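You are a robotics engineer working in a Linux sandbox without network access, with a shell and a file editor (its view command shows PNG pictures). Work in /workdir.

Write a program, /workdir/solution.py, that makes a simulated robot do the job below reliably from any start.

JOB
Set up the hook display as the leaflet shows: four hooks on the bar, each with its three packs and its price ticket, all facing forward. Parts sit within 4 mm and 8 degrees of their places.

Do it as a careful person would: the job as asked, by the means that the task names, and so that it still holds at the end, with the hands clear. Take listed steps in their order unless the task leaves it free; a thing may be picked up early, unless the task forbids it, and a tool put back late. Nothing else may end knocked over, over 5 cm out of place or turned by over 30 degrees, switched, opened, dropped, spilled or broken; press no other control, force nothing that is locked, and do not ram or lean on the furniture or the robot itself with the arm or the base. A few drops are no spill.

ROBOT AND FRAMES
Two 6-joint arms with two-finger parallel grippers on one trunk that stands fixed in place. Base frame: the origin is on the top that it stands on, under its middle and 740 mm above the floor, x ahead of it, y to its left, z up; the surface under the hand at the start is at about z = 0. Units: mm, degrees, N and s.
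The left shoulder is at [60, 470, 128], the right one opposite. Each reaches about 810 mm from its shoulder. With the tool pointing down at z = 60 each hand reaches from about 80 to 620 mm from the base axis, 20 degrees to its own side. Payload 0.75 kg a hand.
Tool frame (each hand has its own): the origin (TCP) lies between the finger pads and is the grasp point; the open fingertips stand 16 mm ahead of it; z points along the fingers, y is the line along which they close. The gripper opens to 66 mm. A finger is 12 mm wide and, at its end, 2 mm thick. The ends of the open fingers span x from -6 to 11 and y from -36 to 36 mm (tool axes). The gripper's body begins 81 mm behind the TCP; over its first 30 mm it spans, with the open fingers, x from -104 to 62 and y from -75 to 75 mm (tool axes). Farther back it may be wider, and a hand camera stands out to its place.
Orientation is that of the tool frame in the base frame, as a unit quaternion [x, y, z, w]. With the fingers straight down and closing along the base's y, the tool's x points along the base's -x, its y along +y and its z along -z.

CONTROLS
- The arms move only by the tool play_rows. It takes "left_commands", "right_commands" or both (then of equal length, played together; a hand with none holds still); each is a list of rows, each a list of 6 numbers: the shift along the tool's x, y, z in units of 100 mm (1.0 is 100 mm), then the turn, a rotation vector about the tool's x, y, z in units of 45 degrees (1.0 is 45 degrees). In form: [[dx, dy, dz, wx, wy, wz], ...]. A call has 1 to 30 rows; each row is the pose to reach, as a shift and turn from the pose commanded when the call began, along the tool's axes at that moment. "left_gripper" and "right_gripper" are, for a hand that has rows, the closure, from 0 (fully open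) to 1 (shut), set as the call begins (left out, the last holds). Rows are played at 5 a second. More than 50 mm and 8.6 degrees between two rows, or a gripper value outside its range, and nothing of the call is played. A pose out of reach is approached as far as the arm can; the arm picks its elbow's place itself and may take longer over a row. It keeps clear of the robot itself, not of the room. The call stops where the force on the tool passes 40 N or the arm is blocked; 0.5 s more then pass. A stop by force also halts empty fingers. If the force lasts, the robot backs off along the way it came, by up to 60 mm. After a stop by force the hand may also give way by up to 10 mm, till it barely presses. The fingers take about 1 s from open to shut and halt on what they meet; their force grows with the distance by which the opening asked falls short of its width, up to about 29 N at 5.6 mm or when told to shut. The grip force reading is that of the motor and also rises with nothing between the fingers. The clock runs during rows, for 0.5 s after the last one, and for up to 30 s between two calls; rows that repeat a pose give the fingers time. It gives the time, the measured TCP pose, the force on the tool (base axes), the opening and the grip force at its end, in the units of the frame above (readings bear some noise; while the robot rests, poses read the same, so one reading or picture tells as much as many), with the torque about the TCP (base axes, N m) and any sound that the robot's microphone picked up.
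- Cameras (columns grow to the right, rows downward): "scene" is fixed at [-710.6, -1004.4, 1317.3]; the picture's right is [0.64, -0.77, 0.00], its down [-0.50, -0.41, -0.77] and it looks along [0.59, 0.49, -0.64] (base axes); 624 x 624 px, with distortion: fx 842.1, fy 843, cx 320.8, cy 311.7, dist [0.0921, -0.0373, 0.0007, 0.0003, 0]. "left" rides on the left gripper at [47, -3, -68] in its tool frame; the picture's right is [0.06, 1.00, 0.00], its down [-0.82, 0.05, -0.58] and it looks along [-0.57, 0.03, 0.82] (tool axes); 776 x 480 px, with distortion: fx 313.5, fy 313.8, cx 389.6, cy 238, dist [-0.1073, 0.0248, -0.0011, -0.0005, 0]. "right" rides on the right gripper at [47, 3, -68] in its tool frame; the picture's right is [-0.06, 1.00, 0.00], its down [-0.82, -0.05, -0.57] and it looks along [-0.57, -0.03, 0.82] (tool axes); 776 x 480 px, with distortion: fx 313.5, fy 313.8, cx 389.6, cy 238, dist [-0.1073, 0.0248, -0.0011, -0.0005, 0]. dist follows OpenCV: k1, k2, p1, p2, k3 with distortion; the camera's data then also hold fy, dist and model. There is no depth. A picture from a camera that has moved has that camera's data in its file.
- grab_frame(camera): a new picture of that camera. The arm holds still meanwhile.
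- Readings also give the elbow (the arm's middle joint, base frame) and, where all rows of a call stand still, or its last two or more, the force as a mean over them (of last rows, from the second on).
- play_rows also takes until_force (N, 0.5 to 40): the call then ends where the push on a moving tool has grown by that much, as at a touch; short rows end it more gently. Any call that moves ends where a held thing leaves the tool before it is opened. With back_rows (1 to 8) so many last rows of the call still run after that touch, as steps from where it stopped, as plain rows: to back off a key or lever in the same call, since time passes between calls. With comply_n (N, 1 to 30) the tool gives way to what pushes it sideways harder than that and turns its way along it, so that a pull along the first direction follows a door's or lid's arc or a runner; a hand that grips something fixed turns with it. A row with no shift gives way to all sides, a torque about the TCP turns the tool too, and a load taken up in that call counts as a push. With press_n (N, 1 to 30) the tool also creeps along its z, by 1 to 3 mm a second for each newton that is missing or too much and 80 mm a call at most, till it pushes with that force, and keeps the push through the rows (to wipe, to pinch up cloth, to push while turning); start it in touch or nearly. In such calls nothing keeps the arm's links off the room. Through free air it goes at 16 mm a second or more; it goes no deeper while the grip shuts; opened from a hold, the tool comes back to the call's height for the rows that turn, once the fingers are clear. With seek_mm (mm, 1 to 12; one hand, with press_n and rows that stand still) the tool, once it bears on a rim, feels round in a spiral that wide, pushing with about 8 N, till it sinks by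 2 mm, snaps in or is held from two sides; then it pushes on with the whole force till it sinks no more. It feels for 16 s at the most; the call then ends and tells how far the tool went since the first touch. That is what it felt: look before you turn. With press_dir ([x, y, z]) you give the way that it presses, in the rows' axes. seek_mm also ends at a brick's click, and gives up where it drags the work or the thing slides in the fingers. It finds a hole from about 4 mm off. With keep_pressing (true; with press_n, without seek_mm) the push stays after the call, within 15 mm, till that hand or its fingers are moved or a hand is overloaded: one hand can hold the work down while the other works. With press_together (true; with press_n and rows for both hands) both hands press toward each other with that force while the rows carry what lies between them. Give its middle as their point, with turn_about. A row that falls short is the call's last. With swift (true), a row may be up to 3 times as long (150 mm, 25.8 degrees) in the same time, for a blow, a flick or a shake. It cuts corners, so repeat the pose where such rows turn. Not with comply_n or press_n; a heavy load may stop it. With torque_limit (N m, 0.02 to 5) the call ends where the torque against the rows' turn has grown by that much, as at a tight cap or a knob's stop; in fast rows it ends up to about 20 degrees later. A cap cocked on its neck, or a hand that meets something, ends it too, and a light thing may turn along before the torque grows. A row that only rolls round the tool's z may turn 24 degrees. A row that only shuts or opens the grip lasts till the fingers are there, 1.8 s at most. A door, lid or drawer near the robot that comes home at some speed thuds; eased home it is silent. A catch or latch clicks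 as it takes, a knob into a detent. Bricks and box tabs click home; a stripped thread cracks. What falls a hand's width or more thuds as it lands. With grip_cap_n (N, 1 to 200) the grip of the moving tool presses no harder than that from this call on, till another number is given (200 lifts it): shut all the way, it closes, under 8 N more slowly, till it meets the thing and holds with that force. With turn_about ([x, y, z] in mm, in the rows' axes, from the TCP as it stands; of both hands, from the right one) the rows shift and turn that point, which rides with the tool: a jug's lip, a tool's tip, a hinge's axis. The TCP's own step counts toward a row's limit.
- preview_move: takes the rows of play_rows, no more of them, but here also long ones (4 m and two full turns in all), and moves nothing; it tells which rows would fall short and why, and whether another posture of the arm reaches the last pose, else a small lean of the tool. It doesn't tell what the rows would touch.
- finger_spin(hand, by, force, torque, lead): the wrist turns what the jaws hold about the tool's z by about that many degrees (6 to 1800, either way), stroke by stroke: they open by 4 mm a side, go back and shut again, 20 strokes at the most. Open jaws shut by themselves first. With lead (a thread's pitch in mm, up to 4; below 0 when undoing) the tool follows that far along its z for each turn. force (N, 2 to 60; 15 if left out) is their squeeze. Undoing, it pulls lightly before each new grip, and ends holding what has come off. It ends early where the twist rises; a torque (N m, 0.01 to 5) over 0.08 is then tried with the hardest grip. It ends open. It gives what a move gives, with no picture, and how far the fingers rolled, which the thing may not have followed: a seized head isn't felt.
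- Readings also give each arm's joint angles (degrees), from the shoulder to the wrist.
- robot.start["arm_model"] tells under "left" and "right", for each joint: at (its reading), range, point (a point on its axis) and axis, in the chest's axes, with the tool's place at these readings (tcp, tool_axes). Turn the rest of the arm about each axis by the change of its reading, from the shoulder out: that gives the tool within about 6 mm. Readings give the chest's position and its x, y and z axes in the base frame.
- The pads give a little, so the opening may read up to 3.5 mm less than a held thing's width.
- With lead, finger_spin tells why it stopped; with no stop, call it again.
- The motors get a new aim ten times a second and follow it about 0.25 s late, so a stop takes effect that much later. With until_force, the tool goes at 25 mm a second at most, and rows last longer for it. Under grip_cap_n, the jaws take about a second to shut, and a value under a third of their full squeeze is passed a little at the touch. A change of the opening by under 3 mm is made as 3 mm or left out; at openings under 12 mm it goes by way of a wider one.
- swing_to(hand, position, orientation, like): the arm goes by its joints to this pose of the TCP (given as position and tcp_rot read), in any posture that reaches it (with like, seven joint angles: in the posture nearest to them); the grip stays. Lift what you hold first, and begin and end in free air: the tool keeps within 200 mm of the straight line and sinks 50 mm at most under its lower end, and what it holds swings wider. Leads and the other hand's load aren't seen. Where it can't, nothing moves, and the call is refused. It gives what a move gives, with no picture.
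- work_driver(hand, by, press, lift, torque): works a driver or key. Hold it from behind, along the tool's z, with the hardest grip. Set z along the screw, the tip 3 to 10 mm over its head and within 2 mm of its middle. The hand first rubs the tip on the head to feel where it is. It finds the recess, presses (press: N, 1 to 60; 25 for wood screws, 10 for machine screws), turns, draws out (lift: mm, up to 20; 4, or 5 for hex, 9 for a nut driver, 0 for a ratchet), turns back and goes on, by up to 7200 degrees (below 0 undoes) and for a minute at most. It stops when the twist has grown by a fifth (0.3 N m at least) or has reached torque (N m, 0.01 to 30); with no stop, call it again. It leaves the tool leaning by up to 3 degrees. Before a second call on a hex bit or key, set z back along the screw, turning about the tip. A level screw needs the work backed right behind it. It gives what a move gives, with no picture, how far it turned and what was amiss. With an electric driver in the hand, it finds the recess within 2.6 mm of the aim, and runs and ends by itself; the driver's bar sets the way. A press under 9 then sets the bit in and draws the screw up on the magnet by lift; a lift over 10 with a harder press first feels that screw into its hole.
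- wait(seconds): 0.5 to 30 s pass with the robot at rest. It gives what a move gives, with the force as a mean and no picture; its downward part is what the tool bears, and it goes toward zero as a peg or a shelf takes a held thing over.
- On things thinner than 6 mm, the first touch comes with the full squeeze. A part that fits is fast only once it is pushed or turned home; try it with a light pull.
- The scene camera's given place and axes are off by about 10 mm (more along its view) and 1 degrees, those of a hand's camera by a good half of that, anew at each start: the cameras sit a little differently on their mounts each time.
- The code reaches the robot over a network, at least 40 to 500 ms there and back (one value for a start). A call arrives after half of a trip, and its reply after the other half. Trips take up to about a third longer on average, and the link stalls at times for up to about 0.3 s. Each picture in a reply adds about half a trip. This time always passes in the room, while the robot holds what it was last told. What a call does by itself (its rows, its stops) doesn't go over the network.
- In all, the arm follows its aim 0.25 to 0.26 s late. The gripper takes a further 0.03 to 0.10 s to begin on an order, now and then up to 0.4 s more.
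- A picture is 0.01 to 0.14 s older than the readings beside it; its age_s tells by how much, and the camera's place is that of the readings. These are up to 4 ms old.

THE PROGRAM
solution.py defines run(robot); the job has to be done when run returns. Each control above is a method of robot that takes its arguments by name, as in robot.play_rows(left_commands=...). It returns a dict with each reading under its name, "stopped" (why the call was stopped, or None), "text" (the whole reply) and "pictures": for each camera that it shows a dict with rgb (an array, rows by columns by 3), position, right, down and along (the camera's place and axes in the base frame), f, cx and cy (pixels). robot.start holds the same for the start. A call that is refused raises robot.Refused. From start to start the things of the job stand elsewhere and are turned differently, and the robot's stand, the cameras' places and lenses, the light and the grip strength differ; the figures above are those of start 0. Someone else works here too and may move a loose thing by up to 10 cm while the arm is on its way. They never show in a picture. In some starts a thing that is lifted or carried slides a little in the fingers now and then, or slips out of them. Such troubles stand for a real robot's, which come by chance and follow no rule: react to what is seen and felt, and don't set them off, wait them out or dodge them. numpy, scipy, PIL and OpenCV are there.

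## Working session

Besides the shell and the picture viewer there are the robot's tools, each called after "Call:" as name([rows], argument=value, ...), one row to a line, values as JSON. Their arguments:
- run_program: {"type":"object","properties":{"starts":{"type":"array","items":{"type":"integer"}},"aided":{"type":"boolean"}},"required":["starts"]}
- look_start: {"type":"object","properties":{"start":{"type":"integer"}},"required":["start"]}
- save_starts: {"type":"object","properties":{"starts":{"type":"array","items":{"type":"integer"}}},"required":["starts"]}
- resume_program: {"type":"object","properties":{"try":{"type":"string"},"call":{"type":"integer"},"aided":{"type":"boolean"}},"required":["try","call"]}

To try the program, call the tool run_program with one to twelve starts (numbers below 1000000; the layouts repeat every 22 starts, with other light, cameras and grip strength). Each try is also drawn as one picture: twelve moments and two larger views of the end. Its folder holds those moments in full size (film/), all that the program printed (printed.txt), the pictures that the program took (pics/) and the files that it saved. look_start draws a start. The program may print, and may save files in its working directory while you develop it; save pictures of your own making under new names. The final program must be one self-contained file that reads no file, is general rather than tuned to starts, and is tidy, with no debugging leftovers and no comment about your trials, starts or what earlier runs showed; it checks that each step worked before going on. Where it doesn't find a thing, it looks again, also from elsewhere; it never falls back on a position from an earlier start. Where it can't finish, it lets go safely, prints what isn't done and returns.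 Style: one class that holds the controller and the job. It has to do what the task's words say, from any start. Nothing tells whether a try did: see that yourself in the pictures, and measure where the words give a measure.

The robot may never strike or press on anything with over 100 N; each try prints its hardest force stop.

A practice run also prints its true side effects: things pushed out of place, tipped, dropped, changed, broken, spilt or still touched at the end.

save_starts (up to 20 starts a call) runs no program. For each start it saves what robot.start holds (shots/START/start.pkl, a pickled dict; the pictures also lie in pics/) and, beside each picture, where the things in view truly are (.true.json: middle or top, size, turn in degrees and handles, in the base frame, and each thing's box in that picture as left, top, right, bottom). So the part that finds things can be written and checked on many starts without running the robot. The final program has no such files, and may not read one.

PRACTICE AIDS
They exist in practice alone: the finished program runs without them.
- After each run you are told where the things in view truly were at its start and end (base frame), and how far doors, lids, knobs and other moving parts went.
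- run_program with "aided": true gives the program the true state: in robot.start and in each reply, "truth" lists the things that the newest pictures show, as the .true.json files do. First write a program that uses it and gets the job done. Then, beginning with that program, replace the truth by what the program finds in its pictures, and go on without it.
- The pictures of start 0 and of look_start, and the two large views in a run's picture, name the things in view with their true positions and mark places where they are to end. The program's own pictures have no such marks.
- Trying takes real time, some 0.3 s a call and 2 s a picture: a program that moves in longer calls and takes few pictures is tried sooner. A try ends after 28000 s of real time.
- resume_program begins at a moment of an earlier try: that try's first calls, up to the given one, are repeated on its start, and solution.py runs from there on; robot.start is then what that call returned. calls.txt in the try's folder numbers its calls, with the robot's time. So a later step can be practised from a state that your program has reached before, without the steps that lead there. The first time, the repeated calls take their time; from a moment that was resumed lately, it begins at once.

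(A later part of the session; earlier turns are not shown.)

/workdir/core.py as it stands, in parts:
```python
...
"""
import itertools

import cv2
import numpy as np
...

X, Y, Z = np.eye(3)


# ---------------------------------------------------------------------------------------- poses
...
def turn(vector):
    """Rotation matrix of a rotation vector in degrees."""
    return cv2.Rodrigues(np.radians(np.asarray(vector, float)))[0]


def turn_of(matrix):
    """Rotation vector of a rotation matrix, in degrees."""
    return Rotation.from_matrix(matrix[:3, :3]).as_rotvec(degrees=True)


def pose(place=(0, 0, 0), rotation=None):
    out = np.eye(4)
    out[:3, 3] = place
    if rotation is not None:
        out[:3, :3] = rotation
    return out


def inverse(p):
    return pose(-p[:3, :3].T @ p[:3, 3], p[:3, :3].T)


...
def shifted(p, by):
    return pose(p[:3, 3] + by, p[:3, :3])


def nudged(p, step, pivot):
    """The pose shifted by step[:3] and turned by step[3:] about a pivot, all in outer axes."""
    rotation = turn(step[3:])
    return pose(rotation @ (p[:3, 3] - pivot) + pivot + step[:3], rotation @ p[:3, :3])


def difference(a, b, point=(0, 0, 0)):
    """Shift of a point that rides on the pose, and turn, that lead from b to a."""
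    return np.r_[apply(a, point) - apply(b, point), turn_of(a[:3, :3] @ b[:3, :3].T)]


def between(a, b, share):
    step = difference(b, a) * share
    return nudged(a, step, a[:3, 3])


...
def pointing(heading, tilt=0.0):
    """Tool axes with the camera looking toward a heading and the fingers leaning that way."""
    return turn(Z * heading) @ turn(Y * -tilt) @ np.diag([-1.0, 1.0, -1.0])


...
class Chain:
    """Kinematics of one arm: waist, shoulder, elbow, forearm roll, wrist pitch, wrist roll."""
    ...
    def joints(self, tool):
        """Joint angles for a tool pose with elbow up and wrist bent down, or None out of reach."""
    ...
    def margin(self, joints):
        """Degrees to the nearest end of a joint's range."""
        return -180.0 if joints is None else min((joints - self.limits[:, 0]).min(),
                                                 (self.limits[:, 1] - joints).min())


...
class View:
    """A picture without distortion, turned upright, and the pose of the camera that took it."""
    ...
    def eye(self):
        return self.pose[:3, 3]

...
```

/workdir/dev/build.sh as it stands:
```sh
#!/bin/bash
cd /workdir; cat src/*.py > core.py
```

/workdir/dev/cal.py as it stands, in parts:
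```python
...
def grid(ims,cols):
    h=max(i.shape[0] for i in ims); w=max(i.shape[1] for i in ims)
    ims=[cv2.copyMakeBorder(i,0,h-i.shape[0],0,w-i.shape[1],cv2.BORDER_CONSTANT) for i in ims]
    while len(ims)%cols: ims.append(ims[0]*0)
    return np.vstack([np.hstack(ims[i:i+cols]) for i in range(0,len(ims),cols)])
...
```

```bash
cd /workdir && cat > dev/an3.py <<'EOF'
from cal import *
np.set_printoptions(suppress=True,linewidth=200,precision=2)
out=pickle.load(open('tmp/an1.pkl','rb'))
for k in [(0,'left'),(10,'right')]:
    m,rows,mount,nom=out[k]
    ch=Chain(m,np.array([0,0,128.]));print(k)
    for q,C,T,A,_,_ in rows[16:]:
        print(C[:3,3]-rows[16][1][:3,3],T[:3,3]-rows[16][2][:3,3],ch.joints(T)-ch.joints(C))
for k,(m,rows,mount,nom) in out.items():
    ch=Chain(m,np.array([0,0,128.]))
    d=np.array([ch.joints(T)-ch.joints(C) for q,C,T,A,_,_ in rows[:16]]);print(k,d.min(0),d.max(0))
EOF
python dev/an3.py
```

```text
(0, 'left')
[0. 0. 0.] [0. 0. 0.] [-0.29  0.77 -0.13  0.55 -0.09 -0.66]
[1. 0. 0.] [-0.1 -0.1  0. ] [-0.16  0.66  0.03  0.52 -0.09 -0.52]
[2. 0. 0.] [-0.2  0.2  0. ] [-0.05  0.49  0.26  0.47 -0.09 -0.28]
[3. 0. 0.] [-0.2  0.2  0. ] [ 0.06  0.38  0.42  0.44 -0.1  -0.15]
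[4. 0. 0.] [-0.2  0.2  0. ] [ 0.17  0.26  0.59  0.42 -0.1  -0.03]
[6. 0. 0.] [0.7 0.6 1.4] [0.27 0.09 0.56 0.39 0.14 0.11]
[5. 0. 0.] [0.7 0.7 1.4] [ 0.15  0.19  0.41  0.42  0.14 -0.02]
[4. 0. 0.] [0.9 0.3 1.5] [ 0.06  0.29  0.28  0.41 -0.02 -0.09]
[2. 0. 0.] [0.8 0.8 0.5] [-0.19  0.43  0.28  0.45 -0.22 -0.16]
[0. 0. 0.] [ 0.1  1.8 -0.4] [-0.46  0.57  0.21  0.62 -0.13 -0.33]
[-2.  0.  0.] [-1.1  1.5  0.6] [-0.48  0.57  0.08  0.5  -0.24 -0.34]
[-4.  0.  0.] [-3.2  0.7  1. ] [-0.41  0.7  -0.18  0.5  -0.09 -0.32]
[-4.  1.  0.] [-3.7  1.7  0.5] [-0.36  0.76 -0.2   0.51  0.06 -0.18]
[-4.  2.  0.] [-4.6  2.9  0.7] [-0.27  0.62 -0.05  0.49  0.07 -0.09]
[-4.  3.  0.] [-5.3  4.   1.2] [-0.2   0.53 -0.01  0.47  0.15 -0.04]
[-4.  4.  0.] [-5.5  4.2  0.9] [-0.07  0.6  -0.02  0.35  0.08  0.12]
[-4.  6.  0.] [-6.3  5.3  1.3] [ 0.09  0.67 -0.19  0.32  0.23  0.23]
[-4.  5.  0.] [-6.4  5.4  1.1] [0.02 0.47 0.13 0.33 0.1  0.21]
[-4.  4.  0.] [-6.4  5.4  1.1] [-0.06  0.29  0.37  0.34  0.01  0.16]
[-4.  2.  0.] [-6.1  5.3  2.8] [-0.29 -0.13  0.63  0.5  -0.13 -0.08]
[-4.  0.  0.] [-5.3  3.8  5. ] [-0.39 -0.32  0.54  0.47 -0.21 -0.22]
[-4. -2.  0.] [-5.8  1.6  5.9] [-0.32 -0.33  0.39  0.46 -0.03 -0.21]
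[-4. -4.  0.] [-5.3  0.6  5. ] [-0.45 -0.46  0.75  0.48 -0.29 -0.25]
[-4. -4.  1.] [-5.6  0.1  5.4] [-0.38 -0.42  0.8   0.46 -0.35 -0.14]
[-4. -4.  2.] [-5.6  0.1  5.4] [-0.38 -0.31  0.81  0.47 -0.29 -0.02]
[-4. -4.  3.] [-6.  -0.1  7.6] [-0.32 -0.3   0.57  0.47 -0.05 -0.05]
[-4. -4.  4.] [-6.   0.1  8.4] [-0.33 -0.33  0.64  0.46 -0.08  0.08]
[-4. -4.  6.] [-6.6  0.3  9.8] [-0.25 -0.38  0.83  0.37 -0.08  0.19]
[-4. -4.  5.] [-6.6  0.3  9.9] [-0.25 -0.36  0.59  0.38  0.13  0.11]
[-4. -4.  4.] [-6.5  0.1  9.9] [-0.27 -0.36  0.4   0.46  0.2   0.04]
[-4. -4.  2.] [-6.2 -0.7 10.2] [-0.22 -0.37  0.03  0.4   0.26  0.  ]
[-4. -4.  0.] [-5.8 -1.5  8.5] [-0.24 -0.26 -0.17  0.48  0.23 -0.15]
[-4. -4. -2.] [-5.9 -1.4  6.2] [-0.24 -0.3  -0.06  0.48  0.16 -0.13]
[-4. -4. -4.] [-5.8 -1.4  3.3] [-0.22 -0.23  0.02  0.41  0.13 -0.08]
(10, 'right')
[0. 0. 0.] [0. 0. 0.] [ 0.09  1.76 -0.25 -0.5   0.42 -0.33]
[1. 0. 0.] [-0.1 -0.1  0. ] [ 0.2   1.59  0.03 -0.52  0.36 -0.19]
[2. 0. 0.] [-0.1 -0.1  0. ] [ 0.3   1.45  0.25 -0.55  0.32 -0.06]
[3. 0. 0.] [-0.2 -0.1 -0.1] [ 0.41  1.3   0.52 -0.57  0.25  0.09]
[4. 0. 0.] [-0.2  0.3  3.4] [ 0.52  1.11  0.17 -0.53  0.46  0.16]
[6. 0. 0.] [2.  0.  8.6] [ 0.48  0.85 -0.35 -0.52  0.68  0.04]
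[5. 0. 0.] [2.2 0.3 8.7] [ 0.38  0.95 -0.49 -0.53  0.54 -0.04]
[4. 0. 0.] [2.2 0.3 8.7] [ 0.28  1.08 -0.72 -0.51  0.58 -0.16]
[2. 0. 0.] [1.8 0.  5.8] [ 0.08  1.46 -0.84 -0.41  0.66 -0.44]
[0. 0. 0.] [ 1.3 -0.3  2.5] [-0.09  1.69 -0.59 -0.41  0.44 -0.34]
[-2.  0.  0.] [ 0.1 -0.7  0.4] [-0.22  1.89 -0.57 -0.3   0.49 -0.44]
[-4.  0.  0.] [-2.2  0.4  0.1] [-0.14  2.1  -0.85 -0.31  0.59 -0.38]
[-4.  1.  0.] [-2.2  0.4  0.1] [-0.19  1.86 -0.46 -0.3   0.43 -0.38]
[-4.  2.  0.] [-2.9  0.3  0. ] [-0.22  1.53  0.07 -0.19  0.27 -0.45]
[-4.  3.  0.] [-3.3  0.2  0.3] [-0.18  1.28  0.45 -0.36  0.23 -0.27]
[-4.  4.  0.] [-4.   1.4  3.8] [-0.13  1.04  0.18 -0.28  0.34 -0.45]
[-4.  6.  0.] [-4.3  2.3  8.4] [-0.17  0.52  0.2  -0.26  0.34 -0.35]
[-4.  5.  0.] [-4.2  2.3  8.4] [-0.12  0.79 -0.24 -0.27  0.52 -0.37]
[-4.  4.  0.] [-4.2  2.3  8.4] [-0.06  1.03 -0.65 -0.28  0.68 -0.38]
[-4.  2.  0.] [-4.2  2.5  3.8] [ 0.08  1.63 -0.75 -0.36  0.59 -0.36]
[-4.  0.  0.] [-4.3  2.   1.4] [ 0.16  1.99 -0.89 -0.33  0.55 -0.35]
[-4. -2.  0.] [-5.5  0.1  0. ] [ 0.32  1.93 -0.5  -0.45  0.46 -0.34]
[-4. -4.  0.] [-6.4 -1.6  0.4] [ 0.4   1.95 -0.63 -0.37  0.64 -0.31]
[-4. -4.  1.] [-6.7 -2.1  0.3] [ 0.43  1.83 -0.22 -0.43  0.48 -0.21]
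[-4. -4.  2.] [-6.8 -2.6 -0.1] [ 0.43  1.72  0.23 -0.5   0.26 -0.1 ]
[-4. -4.  3.] [-6.9 -2.7  1.3] [ 0.42  1.62  0.31 -0.45  0.2   0.02]
[-4. -4.  4.] [-7.1 -2.9  3.3] [ 0.43  1.6   0.14 -0.46  0.39  0.07]
[-4. -4.  6.] [-7.  -3.2  5.8] [ 0.39  1.48  0.25 -0.41  0.32  0.16]
[-4. -4.  5.] [-7.  -3.1  5.8] [ 0.39  1.56 -0.08 -0.41  0.55  0.07]
[-4. -4.  4.] [-7.  -3.1  5.8] [ 0.39  1.61 -0.37 -0.41  0.76 -0.01]
[-4. -4.  2.] [-6.4 -1.8  5.3] [ 0.41  1.68 -0.7  -0.42  0.6  -0.14]
[-4. -4.  0.] [-6.3 -1.2  1.7] [ 0.43  1.97 -0.89 -0.41  0.72 -0.35]
[-4. -4. -2.] [-6.1 -0.9  0. ] [ 0.4   1.97 -0.96 -0.34  0.65 -0.49]
[-4. -4. -4.] [-6.  -0.7 -2.4] [ 0.4   2.02 -0.96 -0.34  0.6  -0.47]
(0, 'left') [-2.97 -1.69  0.01 -0.02 -1.24 -2.84] [ 0.84  0.71  2.9   1.84 -0.04  0.52]
(0, 'right') [-0.73 -0.86 -6.21 -0.44 -0.62 -0.92] [0.37 3.26 1.45 0.8  3.4  0.69]
(4, 'left') [-0.2  -0.37 -0.86 -1.02 -0.46 -0.53] [ 0.82  1.63  1.42 -0.05  0.67  1.11]
(4, 'right') [-0.29 -0.71 -1.28 -0.95 -0.35 -0.69] [0.48 1.42 1.4  0.31 0.95 0.54]
(10, 'left') [-0.86 -0.79 -0.47 -0.51 -0.6  -0.98] [0.47 1.   1.17 0.88 0.41 0.61]
(10, 'right') [-0.27 -0.45 -2.49 -1.43 -0.54 -0.4 ] [ 1.08  1.42  1.14 -0.16  1.05  1.25]
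```

```bash
cd /workdir
python - <<'EOF'
import pickle,cv2,numpy as np,sys
sys.path.insert(0,'dev')
from cal import *
ims=[]
for s,h,k in ((4,'left',3),(4,'left',9),(10,'left',5),(10,'left',10),(0,'left',11),(4,'right',2)):
    L=pickle.load(open(f'runs/008_start{s}/log.pkl','rb'));E=[e for e in L if e['hand']==h]
    ims.append(View(E[k]['pic'],True).rgb[:,:,::-1])
cv2.imwrite('tmp/a.png',grid(ims,2))
EOF
```

```text
(no output)
```

View /workdir/tmp/a.png

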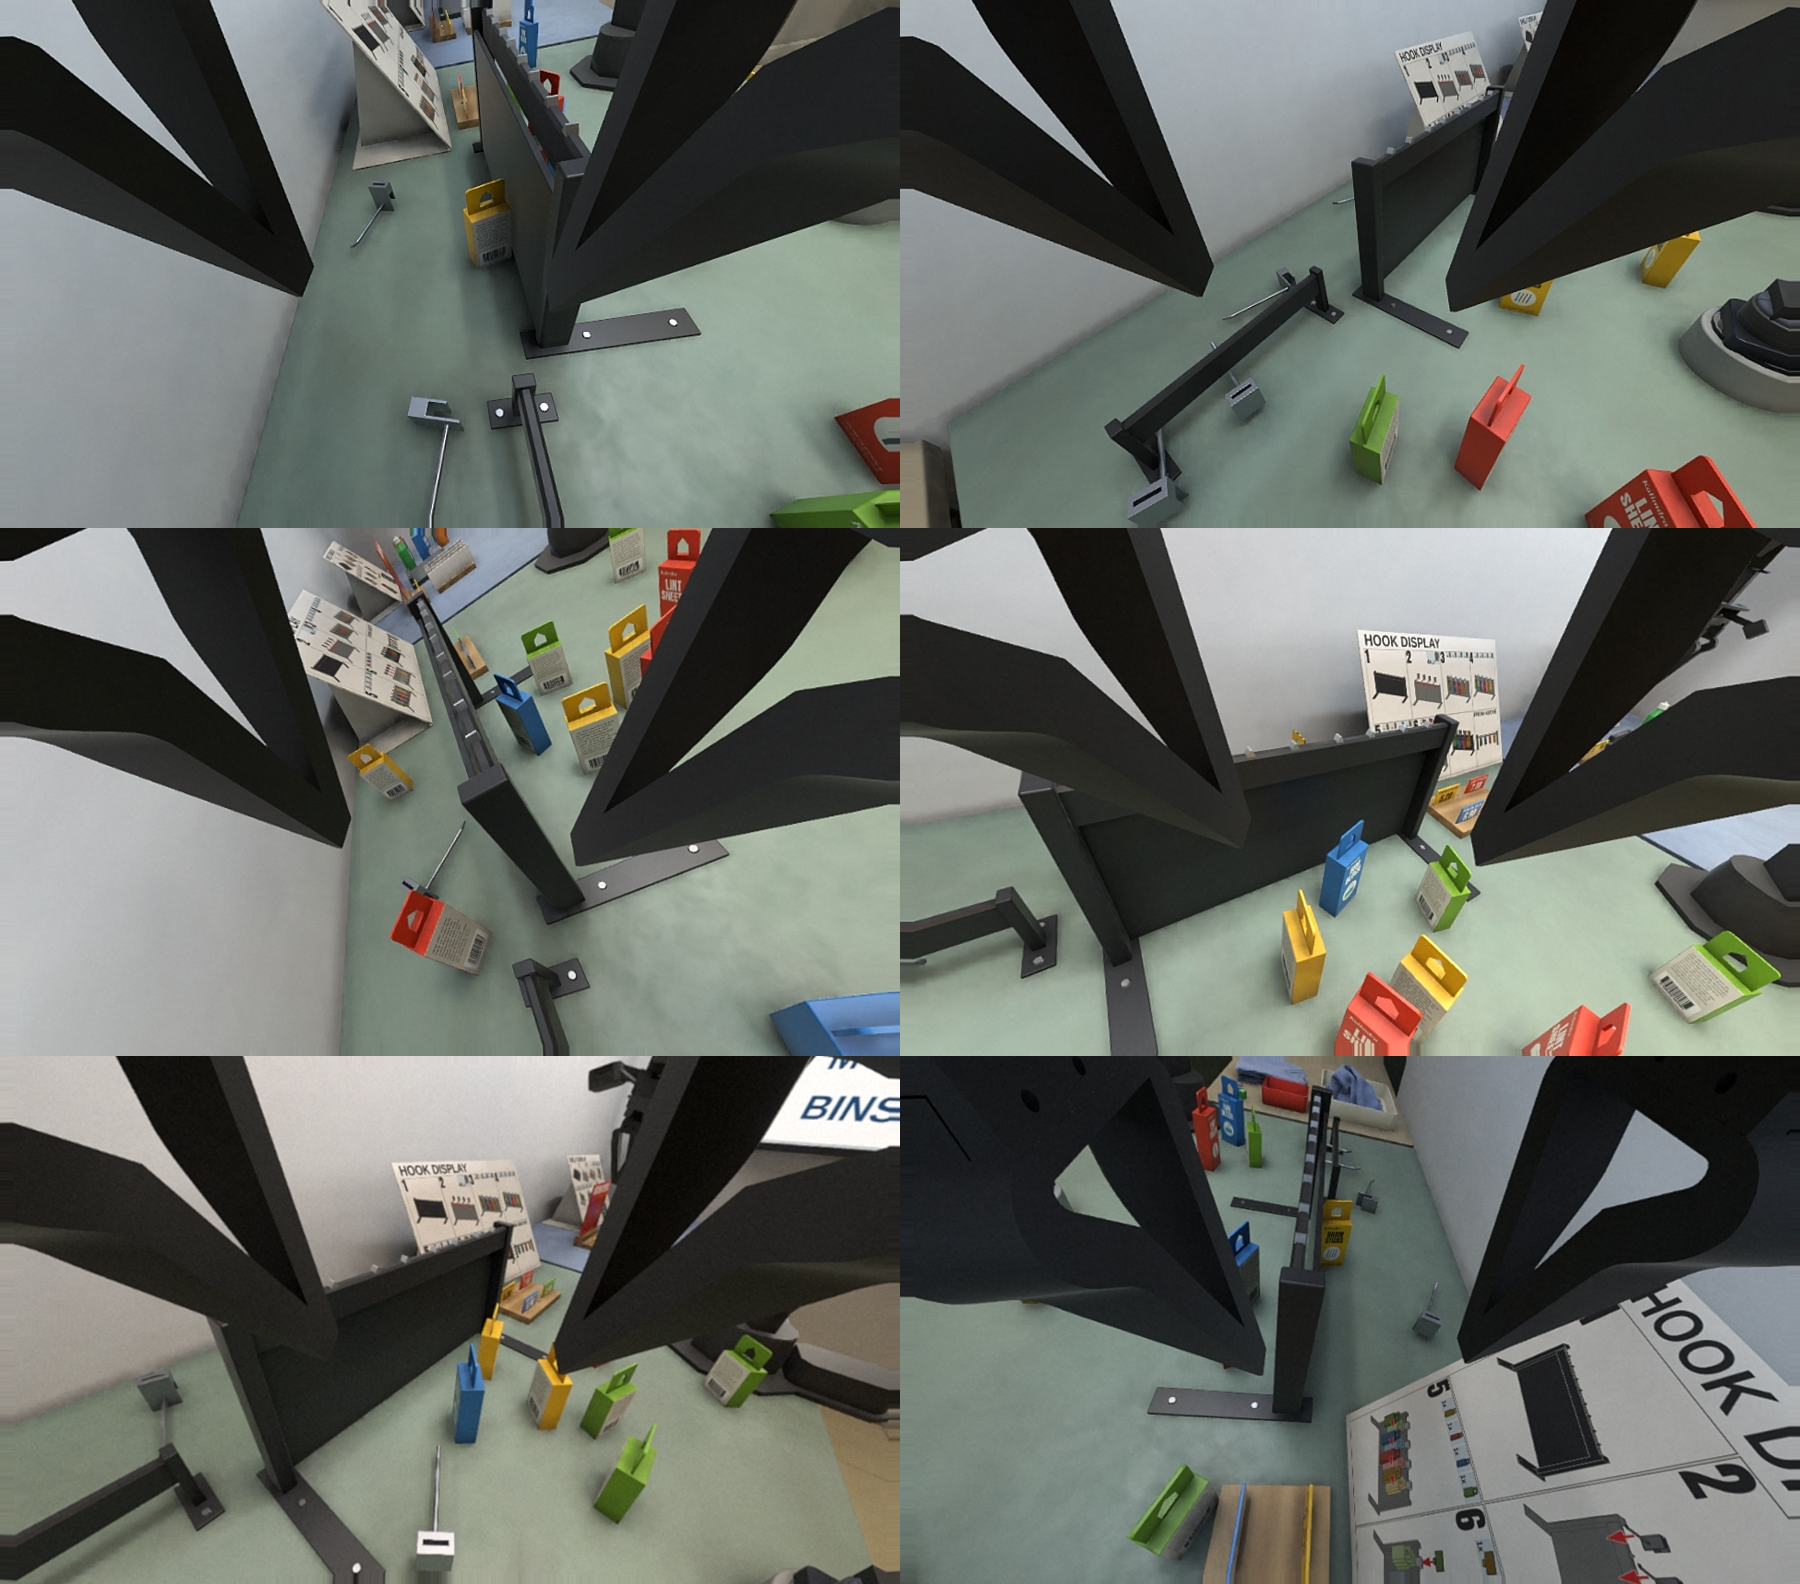

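```bash
cd /workdir && python - <<'EOF'
import pickle,cv2,numpy as np,sys
sys.path.insert(0,'dev')
from cal import *
ims=[]
for s in range(1,24,2):
    st=pickle.load(open(f'shots/{s}/start.pkl','rb'))
    ims.append(cv2.resize(View(st['pictures']['left'],True).rgb[:,:,::-1],None,fx=.6,fy=.6,interpolation=cv2.INTER_AREA))
cv2.imwrite('tmp/a.png',grid(ims,3))
st=pickle.load(open(f'shots/0/start.pkl','rb'))
for h in('left','right'):
    c=Chain(st['arm_model'][h],np.array([0,0,128.]));print(c.upper,c.fore,c.hand,c.limits.tolist(),c.points.round(0).tolist(),c.sense,c.crook)
EOF
```

```text
305.84115158035877 300.0718747233736 199.74638920391027 [[-168.0, 168.0], [-97.0, 63.0], [9.0, 171.0], [-168.0, 168.0], [-98.0, 119.0], [-168.0, 168.0]] [[60.0, 470.0, 80.0], [60.0, 470.0, 128.0], [151.0, 307.0, 370.0], [237.0, 152.0, 462.0], [281.0, 74.0, 507.0], [280.0, 76.0, 402.0]] -1.0 11.223825344237945
305.8524644334258 300.0464797327241 199.73257120459846 [[-168.0, 168.0], [-97.0, 63.0], [9.0, 171.0], [-168.0, 168.0], [-98.0, 119.0], [-168.0, 168.0]] [[60.0, -470.0, 80.0], [60.0, -470.0, 128.0], [89.0, -437.0, 431.0], [216.0, -291.0, 483.0], [279.0, -219.0, 509.0], [278.0, -220.0, 404.0]] 1.0 11.223422465567795
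```

View /workdir/tmp/a.png

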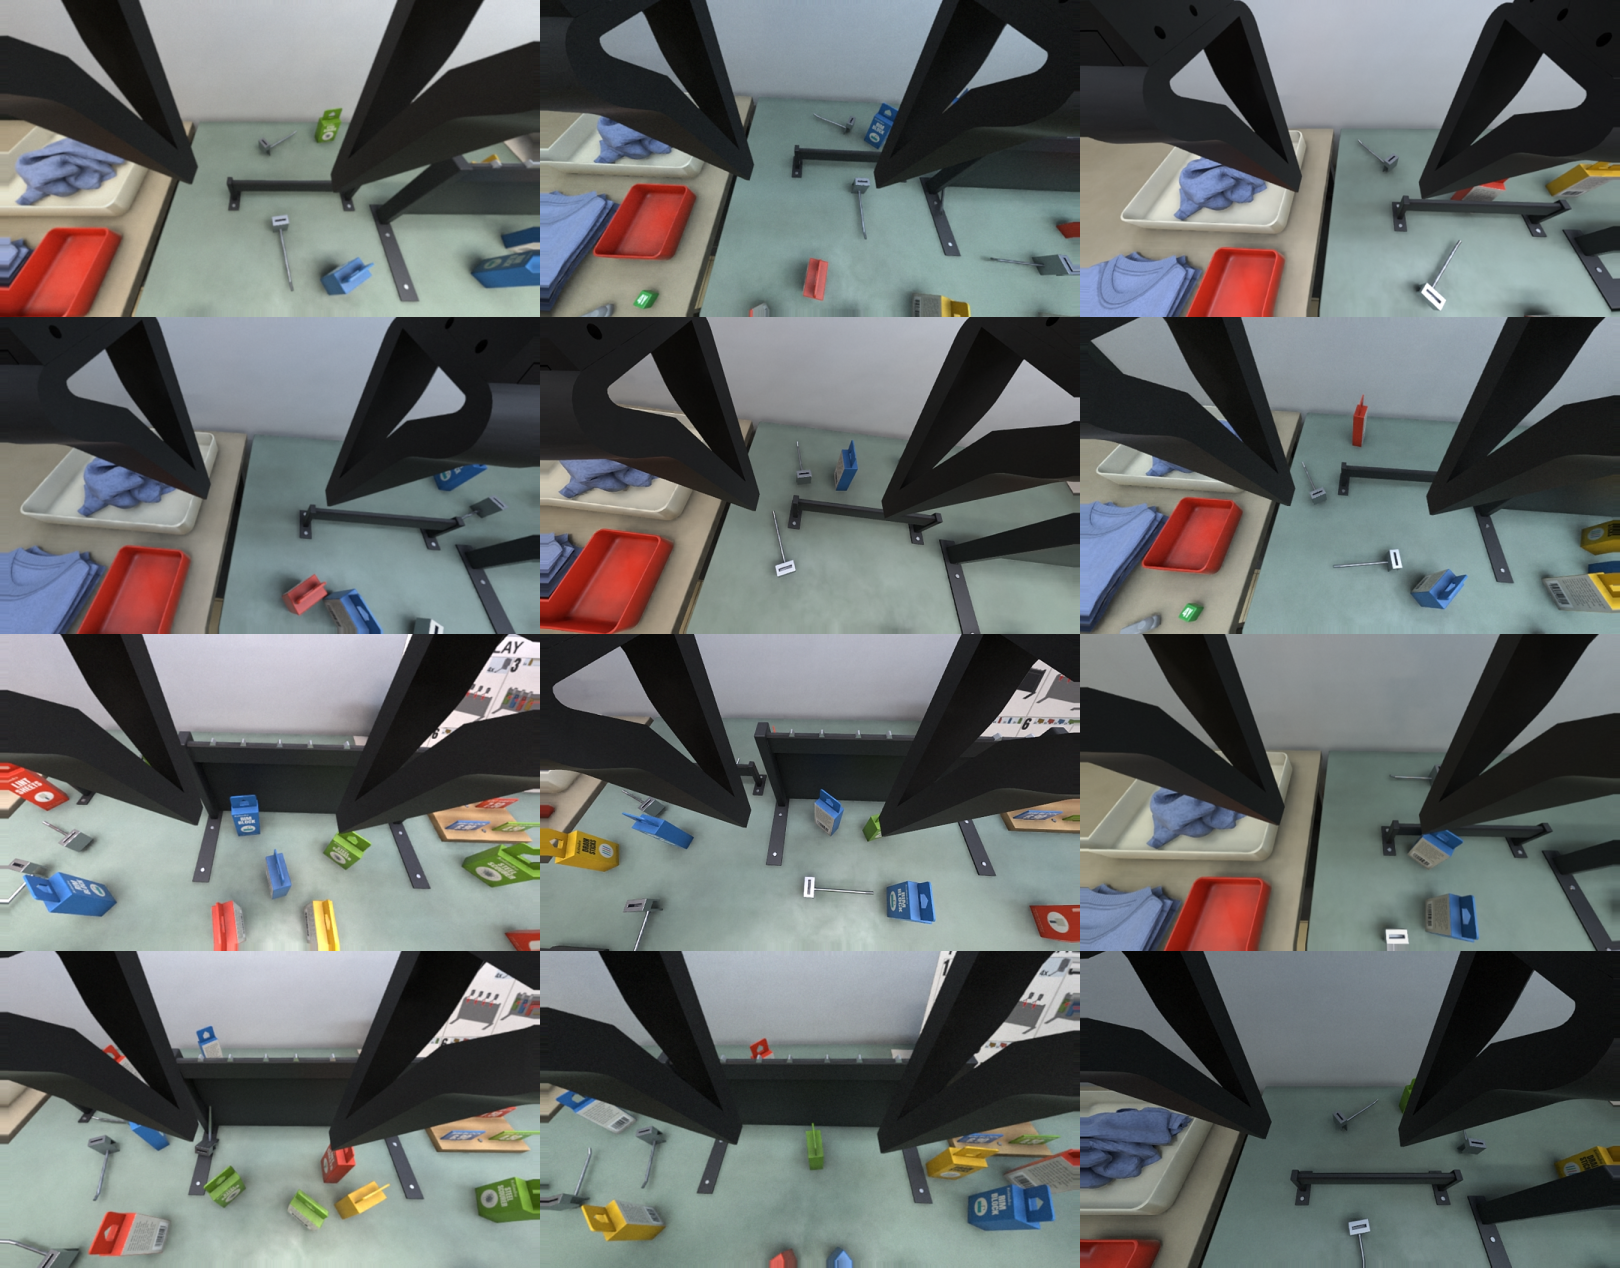

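```bash
cd /workdir
python - <<'EOF'
import pickle,cv2,numpy as np,sys
sys.path.insert(0,'dev')
from cal import *
L=pickle.load(open('runs/006_start0/log.pkl','rb'))
print([(e['name'],e['hand']) for e in L])
ims=[]
for e in L:
    if e['name'] and e['name'][0]=='o':
        v=View(e['pic'],True); ims.append(cv2.resize(np.clip(255*(v.rgb[:,:,::-1]/255.)**(1/1.8),0,255).astype(np.uint8),None,fx=.6,fy=.6,interpolation=cv2.INTER_AREA))
cv2.imwrite('tmp/a.png',grid(ims[:9],3))
EOF
```

```text
[('fing_left_0', 'left'), ('fing_left_0.25', 'left'), ('fing_left_0.5', 'left'), ('fing_left_0.75', 'left'), ('fing_left_1', 'left'), ('fing_right_0', 'right'), ('fing_right_0.25', 'right'), ('fing_right_0.5', 'right'), ('fing_right_0.75', 'right'), ('fing_right_1', 'right'), ('h0', 'left'), ('h1', 'left'), ('h2', 'left'), ('h3', 'left'), ('h4', 'left'), ('h5', 'left'), ('o0', 'right'), ('o1', 'right'), ('o2', 'right'), ('o3', 'right'), ('o4', 'right'), ('o5', 'right'), ('o6', 'right'), ('o7', 'right')]
```

View /workdir/tmp/a.png

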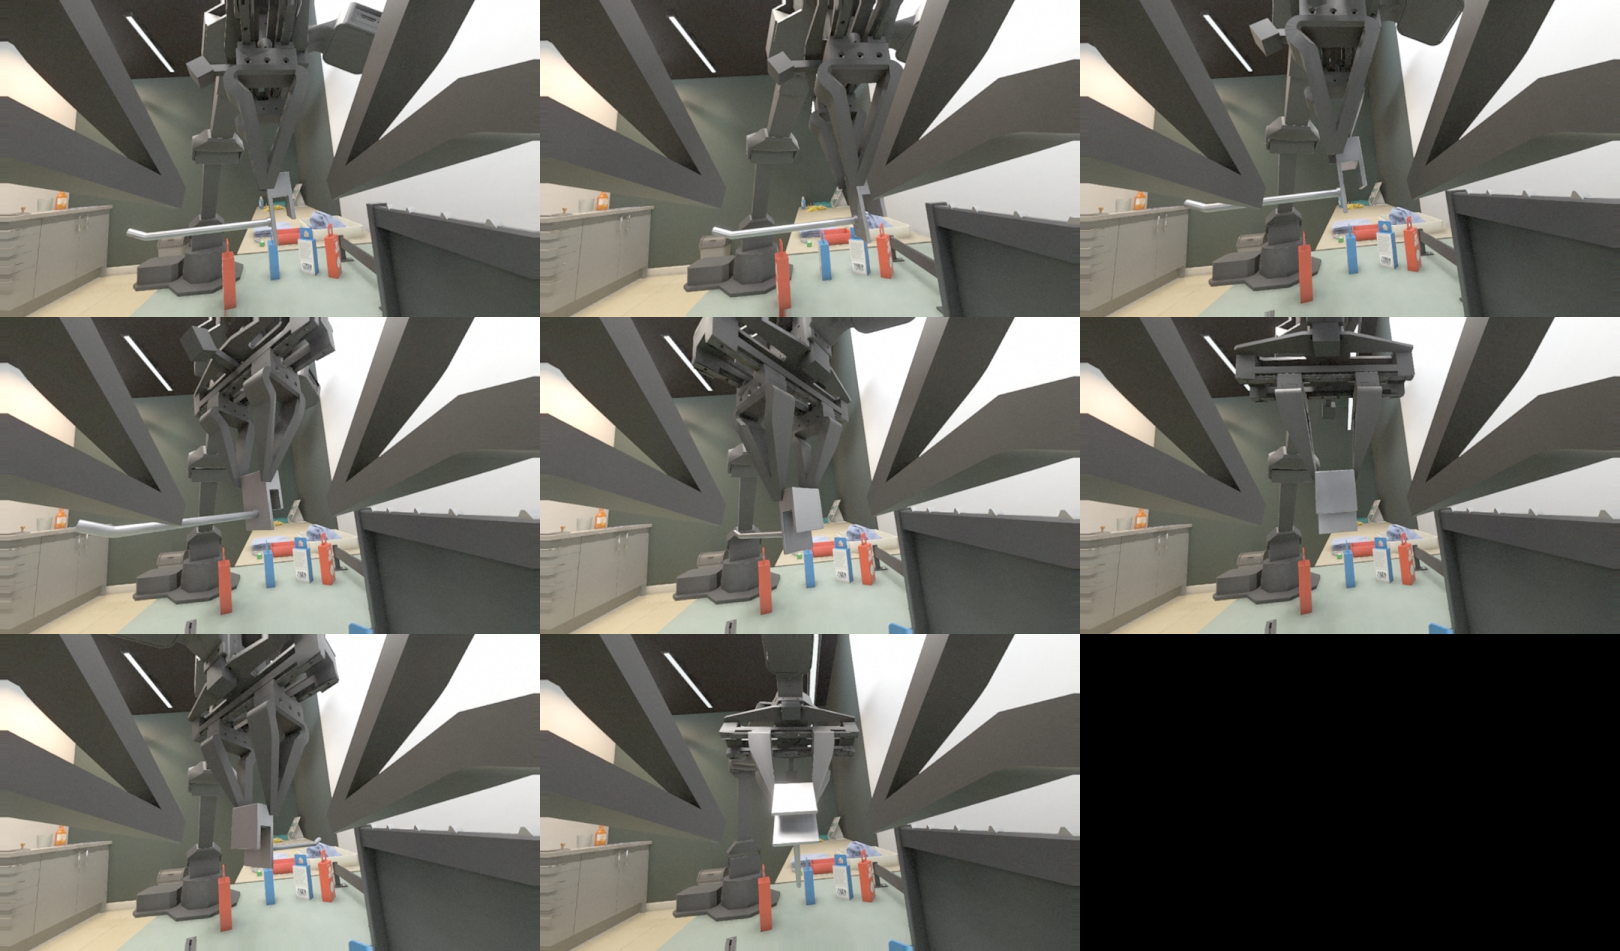

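```bash
cd /workdir
python - <<'EOF'
import pickle,sys
sys.path.insert(0,'dev')
from cal import *
Ss=[]
for s in range(22):
    st=pickle.load(open(f'shots/{s}/start.pkl','rb'))
    import json,glob
    T=[]
    for f in glob.glob(f'shots/{s}/**/*.true.json',recursive=True):
        j=json.load(open(f)); T+=j if isinstance(j,list) else j.get('things',[])
    g=[t for t in T if t['name']=='green price ticket']
    g=g[0]['centre']; Ss.append((g[0]+23,g[1]+413))
print(Ss)
C={h:Chain(st['arm_model'][h],np.array([0,0,128.])) for h in('left','right')}
c=C['right']
def reach(x,z,R):
    ys=[y for y in range(-300,400,5) if (lambda q:q is not None and c.margin(q)>2 and q[2]>25)(c.joints(pose([x,y,z],R)))]
    return (min(ys),max(ys)) if ys else None
for x in(385,435):
    print('x',x)
    for t in(0,15,30,45,60,75):
        print(t,'hook',reach(x,265,pointing(0,t)),'hookrolled',reach(x,265,pointing(180,-t)),'pack',reach(x-25,180,pointing(0,t)),'rolled',reach(x-25,180,pointing(180,-t)),'ticket',reach(x,265,pointing(90,t)),'rolled',reach(x,265,pointing(-90,-t)))
EOF
```

```text
[(435.0, -15.0), (385.0, 35.0), (435.0, -15.0), (435.0, -15.0), (385.0, -65.0), (435.0, -115.0), (385.0, -65.0), (435.0, -115.0), (435.0, 85.0), (435.0, -15.0), (435.0, 85.0), (435.0, -15.0), (435.0, 85.0), (435.0, -15.0), (385.0, -65.0), (435.0, -15.0), (435.0, -115.0), (435.0, -115.0), (435.0, -115.0), (435.0, 35.0), (435.0, -65.0), (435.0, 85.0)]
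x 385
0 hook (-300, -95) hookrolled (-300, -95) pack (-300, -15) rolled (-300, -15) ticket (-300, -95) rolled (-300, -95)
15 hook (-300, -50) hookrolled (-300, -50) pack (-300, 20) rolled (-300, 20) ticket (-300, -35) rolled (-300, -35)
30 hook (-300, -10) hookrolled (-300, -10) pack (-300, 50) rolled (-300, 50) ticket (-300, 25) rolled (-300, 25)
45 hook (-300, 30) hookrolled (-300, 30) pack (-300, 75) rolled (-300, 75) ticket (-300, 90) rolled (-300, 90)
60 hook (-300, 60) hookrolled (-300, 60) pack (-300, 95) rolled (-300, 95) ticket (-300, 150) rolled (-300, 150)
75 hook (-300, 85) hookrolled (-300, 85) pack (-300, 110) rolled (-300, 110) ticket (-300, 190) rolled (-300, 190)
x 435
0 hook (-300, -145) hookrolled (-300, -145) pack (-300, -55) rolled (-300, -55) ticket (-300, -145) rolled (-300, -145)
15 hook (-300, -85) hookrolled (-300, -85) pack (-300, -10) rolled (-300, -10) ticket (-300, -85) rolled (-300, -85)
30 hook (-300, -35) hookrolled (-300, -35) pack (-300, 25) rolled (-300, 25) ticket (-300, -20) rolled (-300, -20)
45 hook (-300, 5) hookrolled (-300, 5) pack (-300, 55) rolled (-300, 55) ticket (-300, 50) rolled (-300, 50)
60 hook (-300, 40) hookrolled (-300, 40) pack (-300, 80) rolled (-300, 80) ticket (-300, 105) rolled (-300, 105)
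75 hook (-300, 70) hookrolled (-300, 70) pack (-300, 95) rolled (-300, 95) ticket (-300, 150) rolled (-300, 150)
```

```bash
cd /workdir && mkdir -p old && cp core.py old/core_v1.py && cat > src/b_arm.py <<'EOF'


# ----------------------------------------------------------------------------------------- arms

class Estimate:
    """Unknown numbers that are learnt from linear measurements (a Kalman filter)."""

    def __init__(self, value, spread):
        self.value, self.doubt = np.array(value, float), np.diag(np.square(spread, dtype=float))

    def learn(self, slopes, measured, noise):
        gain = np.linalg.solve(slopes @ self.doubt @ slopes.T + noise, slopes @ self.doubt).T
        self.value = self.value + gain @ (measured - slopes @ self.value)
        self.doubt = self.doubt - gain @ slopes @ self.doubt


class Arm:
    """What is known of one arm: kinematics, errors of its readings, friction, camera and load.

    Its joints are waist, shoulder, elbow, forearm roll, wrist pitch and wrist roll.
    """

    def __init__(self, name, start):
        model = start['arm_model'][name]
        chest = np.array(start['chest position'])
        self.name = name
        self.shoulder, elbow, wrist = np.array(model['point'])[[1, 3, 5]] + chest
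        self.side = np.sign(self.shoulder[1])
        self.upper, self.fore = np.linalg.norm(elbow - self.shoulder), np.linalg.norm(wrist - elbow)
        self.hand = np.linalg.norm(model['tcp'] + chest - wrist)
        self.note(start)
        self.aim = self.read
        crook = self.joints(self.read)[1] - model['at'][1]
        self.limits = (np.array(model['range'], float)[[0, 1, 3, 4, 5, 6]] + [10, -10]
                       + np.array([0, crook, -crook, 0, 0, 0])[:, None])
        self.limits[2, 0], self.limits[4, 0] = 16, 10
        self.errors = Estimate(np.zeros(21), [1, 1, 1.5, 3, 3, 3, 0.5, 0.5, 0.5,
                                              3, 3, 3, 0.6, 0.6, 0.6, 9, 9, 3, 0.3, 0.3, 0.3])
        self.residue = np.zeros(6), np.zeros(6)
        self.friction = [Estimate([0, 0, band, 0], [0.5, 0.5, 0.2, 0.1])
                         for band in (0.35, 0.5, 0.5, 0.2, 0.25, 0.3)]
        self.mount = None
        self.closure = 0.0
        self.load = None

    def note(self, reply):
        self.read = pose(reply[self.name + '_position'],
                         Rotation.from_quat(reply[self.name + '_tcp_rot']).as_matrix())
        self.width = reply[self.name + '_gripper_width']

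    def joints(self, tool):
        """Joint angles with the elbow up and the wrist bent down; out of reach, a straight arm."""
        wrist = tool[:3, 3] - tool[:3, 2] * self.hand - self.shoulder
        cosine = (wrist @ wrist - self.upper ** 2 - self.fore ** 2) / (2 * self.upper * self.fore)
        bend = math.acos(min(max(cosine, -1), 1))
        waist = math.atan2(wrist[1], wrist[0])
        lean = (math.atan2(math.hypot(wrist[0], wrist[1]), wrist[2])
                - math.atan2(self.fore * math.sin(bend), self.upper + self.fore * math.cos(bend)))
        cw, sw, cp, sp = math.cos(waist), math.sin(waist), math.cos(lean + bend), math.sin(lean + bend)
        local = np.array([[cp * cw, cp * sw, -sp], [-sw, cw, 0], [sp * cw, sp * sw, cp]]) @ tool[:3, :3]
        return np.degrees([waist, lean, bend, math.atan2(local[1, 2], local[0, 2]),
                           math.acos(min(max(local[2, 2], -1), 1)), math.atan2(local[2, 1], -local[2, 0])])

    def frames(self, joints):
        """The pose of each link, at its near end, and that of the tool."""
        frames, at = [], pose(self.shoulder)
        for axis, by, length in zip(JOINT_AXES, joints, (0, self.upper, self.fore, 0, self.hand, 0)):
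            frames.append(at @ pose(rotation=turn(axis * by)))
            at = shifted(frames[-1], frames[-1][:3, 2] * length)
        return np.array(frames)

    def slack(self, joints):
        """Degrees to the nearest end of a joint's range."""
        return min((joints - self.limits[:, 0]).min(), (self.limits[:, 1] - joints).min())

    def levers(self, joints):
        """How the tool moves for a degree of each joint, and a measure of each joint's load."""
        frames = self.frames(joints)
        points, axes = frames[:, :3, 3], np.einsum('kij,kj->ki', frames[:, :3, :3], JOINT_AXES)
        masses = np.array([(points[1] + points[2]) / 2, (points[2] + points[4]) / 2, (points[4] + points[5]) / 2])
        carried = np.array([[1, 1, 1], [1, 1, 1], [0, 1, 1], [0, 0, 1], [0, 0, 1], [0, 0, 0]])
        moments = np.cross(carried @ masses - carried.sum(1)[:, None] * points, -Z)
        return (np.vstack([np.radians(np.cross(axes, points[5] - points)).T, axes.T]),
                (moments * axes).sum(1) / [800, 800, 400, 100, 100, 100])

    def error_slopes(self, read):
        """How joint offsets, sag, and offsets of tool and base would move the tool."""
        levers, loads = self.levers(self.joints(read))
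        swing = np.vstack([np.radians(np.cross(np.eye(3), read[:3, 3] - self.shoulder)).T, np.eye(3)])
        return np.hstack([levers, (levers * loads)[:, [1, 2, 4]], np.kron(np.eye(2), read[:3, :3]),
                          np.eye(6)[:, :3], swing])

    def error(self, read):
        joints, rest = self.residue
        fading = np.exp(-np.sum((self.joints(read) - joints) ** 2) / (2 * 35 ** 2))
        return self.error_slopes(read) @ self.errors.value + rest * fading

    def truly(self, read):
        return nudged(read, self.error(read), read[:3, 3])

    def reading_for(self, tool):
        read = tool
        for _ in range(3):
            read = nudged(tool, -self.error(read), tool[:3, 3])
        return read

    @property
    def tool(self):
        return self.truly(self.read)

    def calibrate(self, tool, doubt):
        """Learns from the tool's true pose, as a picture showed it."""
        slopes, measured = self.error_slopes(self.read), difference(tool, self.read)
        self.errors.learn(slopes, measured, 4 * doubt + np.diag([0.8] * 3 + [0.15] * 3) ** 2)
        self.residue = self.joints(self.read), measured - slopes @ self.errors.value

    def lag_slopes(self, joints, ways):
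        """Terms of the angle by which each joint stays behind its command, moving these ways."""
        loads = self.levers(joints)[1]
        return np.c_[np.ones(6), loads, -ways, -ways * abs(loads)]

    def command(self, joints, ways):
        """The pose to command so that the joints, in spite of sag and friction, get there."""
        lag = [f.value @ s for f, s in zip(self.friction, self.lag_slopes(joints, ways))]
        return self.frames(joints - lag)[5]

    def learn_lag(self, ways):
        joints = self.joints(self.read)
        for friction, slopes, lag, way in zip(self.friction, self.lag_slopes(joints, ways),
                                              joints - self.joints(self.aim), ways):
            if abs(way) == 1:
                friction.doubt += np.diag([0.05, 0, 0.03, 0]) ** 2
                friction.learn(slopes[None], lag, 0.04 ** 2)
EOF
python - <<'EOF'
import re
p='/workdir/src/a_geometry.py';s=open(p).read()
s=s.replace("import itertools\n","import itertools\nimport math\n").replace("X, Y, Z = np.eye(3)\n","X, Y, Z = np.eye(3)\nJOINT_AXES = np.array([Z, Y, Y, Z, Y, Z])\n")
open(p,'w').write(s)
EOF
dev/build.sh
cat > solution.py <<'EOF'
import sys; sys.path.insert(0,'/workdir/dev'); sys.path.insert(0,'/workdir')
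from core import *
import pickle
np.set_printoptions(suppress=True,linewidth=200,precision=2)
class J:
    def __init__(s,robot):
        s.robot=robot; s.arms={n:Arm(n,robot.start) for n in('left','right')}; s.log=[]; s.pics=[]
    def play(s,arm,goals,tag='',hold=0,**opt):
        q=arm.joints(arm.read); poses=[]
        for g in goals:
            ways=np.clip((g-q)/np.array([.02,.02,.03,.06,.06,.1]),-1,1); ways=np.where(abs(ways)<1,0,ways); q=g
            p=arm.command(g,ways); last=poses[-1] if poses else arm.aim
            d=difference(p,last); n=int(max(np.linalg.norm(d[:3])/48,np.linalg.norm(d[3:])/8.4))+1
            poses+=[between(last,p,(k+1)/n) for k in range(n)]
        poses+=poses[-1:]*hold
        before=arm.joints(arm.read)
        for k in range(0,len(poses),20):
            rel=[inverse(arm.aim)@p for p in poses[k:k+20]]
            r=s.robot.play_rows(**{arm.name+'_commands':[[*(p[:3,3]/100),*(turn_of(p)/45)] for p in rel]},**opt)
            arm.aim=poses[k:k+20][-1]
            for a in s.arms.values(): a.note(r)
        s.r=r
        s.log.append((arm.name,tag,before,q,ways,arm.joints(arm.aim),arm.joints(arm.read),arm.frames(q)[5],arm.read))
        if r['stopped']: print('STOP',r['text'])
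        else: arm.learn_lag(ways)
        return r
    def go(s,arm,T,speed=1,**k):
        a,b=arm.joints(arm.read),arm.joints(T)
        assert arm.slack(b)>-3,(b,T)
        P=[arm.frames(a+(b-a)*t)[5] for t in np.linspace(0,1,6)]
        L=max(max(np.linalg.norm(difference(p,q)[:3])/42,np.linalg.norm(difference(p,q)[3:])/7.8) for p,q in zip(P,P[1:]))*5/speed
        w=np.ones(int(L)+2);w[[0,-1]]=.5
        return s.play(arm,[a+(b-a)*t for t in np.cumsum(w)/w.sum()],**k)
    def settle(s,arm,T,n=4):
        for k in range(n):
            if np.linalg.norm(T[:3,3]-arm.read[:3,3])<.25: break
            s.play(arm,[arm.joints(T)],tag='settle%d'%k)
    def pic(s,arm):
        s.pics.append((arm.name,s.robot.grab_frame(camera=arm.name)['pictures'][arm.name],{n:(a.read,a.width) for n,a in s.arms.items()}))
def run(robot):
    j=J(robot);L,R=j.arms['left'],j.arms['right']
    pickle.dump(robot.start,open('start.pkl','wb'))
    rng=np.random.default_rng(2)
    j.go(L,pose([260,480,330],pointing(0,10)),tag='far');j.go(R,pose([260,-480,330],pointing(0,10)),tag='far')
    for arm in(L,R):
        s=arm.side
        j.go(arm,pose([400,s*330,330],pointing(0,65)),tag='far');j.pic(arm)
        n=0
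        while n<12:
            T=pose([rng.uniform(200,450),s*rng.uniform(0,450),rng.uniform(270,300)],pointing(rng.uniform(-60,60)-s*30,rng.uniform(0,45)))
            if min(arm.slack(arm.joints(shifted(T,Z*z))) for z in(0,30))<2: continue
            n+=1
            j.go(arm,shifted(T,Z*30),tag='far',hold=n%2);j.go(arm,T,.3,tag='near',hold=n%2); j.settle(arm,T)
            T=shifted(T,rng.normal(size=3)*1.); j.settle(arm,T)
        j.go(arm,pose([260,s*480,330],pointing(0,10)),tag='far')
    j.go(R,pose([250,-200,290],pointing(90,55)))
    for h in(0,90,45,-45,-90,-135,-170):
        T=pose([250,130,260],pointing(h,0))
        if L.slack(L.joints(T))>0: j.go(L,T);j.pic(R)
    j.go(L,pose([260,480,330],pointing(0,10)));j.pic(R)
    j.go(R,pose([260,-200,300],pointing(125,15)));j.pic(R)
    j.go(R,pose([260,-480,330],pointing(0,10)))
    j.go(L,pose([260,200,300],pointing(-125,15)));j.pic(L)
    j.go(L,pose([300,300,300],pointing(110,10)));j.pic(L)
    pickle.dump((j.log,j.pics),open('log.pkl','wb'))
    print('t',j.r['t'])
EOF
python - <<'EOF'
import sys;sys.path.insert(0,'/workdir')
from core import *
import pickle
st=pickle.load(open('/workdir/shots/0/start.pkl','rb'))
for n in('left','right'):
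    a=Arm(n,st);q=a.joints(a.read);print(q.round(1),a.limits.tolist(),difference(a.frames(q)[5],a.read).round(3),a.levers(q)[1])
L=Arm('left',st);R=Arm('right',st)
for a,T in((R,pose([250,-200,290],pointing(90,55))),(R,pose([260,-200,300],pointing(125,15))),(L,pose([260,200,300],pointing(-125,15))),(L,pose([300,300,300],pointing(110,10))),(L,pose([260,480,330],pointing(0,10)))): print(a.joints(T).round(),a.slack(a.joints(T)))
EOF
```

```text
[-6.090e+01  3.770e+01  2.520e+01  1.000e-01  1.184e+02 -6.050e+01] [[-165.0, 165.0], [-82.66784542222484, 71.33215457777516], [16.0, 156.66784542222484], [-165.0, 165.0], [10.0, 116.0], [-165.0, 165.0]] [0. 0. 0. 0. 0. 0.] [ 0.00000000e+00  1.08206688e+00  9.95666536e-01 -9.33884577e-04
 -2.23041647e-02  0.00000000e+00]
[4.89e+01 8.20e+00 6.68e+01 1.00e-01 1.06e+02 4.86e+01] [[-165.0, 165.0], [-82.83042832181451, 71.16957167818549], [16.0, 156.8304283218145], [-165.0, 165.0], [10.0, 116.0], [-165.0, 165.0]] [ 0. -0. -0. -0.  0. -0.] [ 0.00000000e+00  6.77135947e-01  1.08230018e+00 -1.06957695e-03
 -1.69099953e-02  0.00000000e+00]
[ 29. -15. 109.  53.  64. -75.] 47.82789140857976
[ 45.   6.  73.  15.  99. -78.] 17.299058668887014
[-45.   6.  73. -15.  99.  78.] 17.299348352368597
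[ -39.    6.   72.    6.  111. -147.] 5.1625233851303705
[  3. -21.  89.  -1. 102.   3.] 13.679626611549793
```

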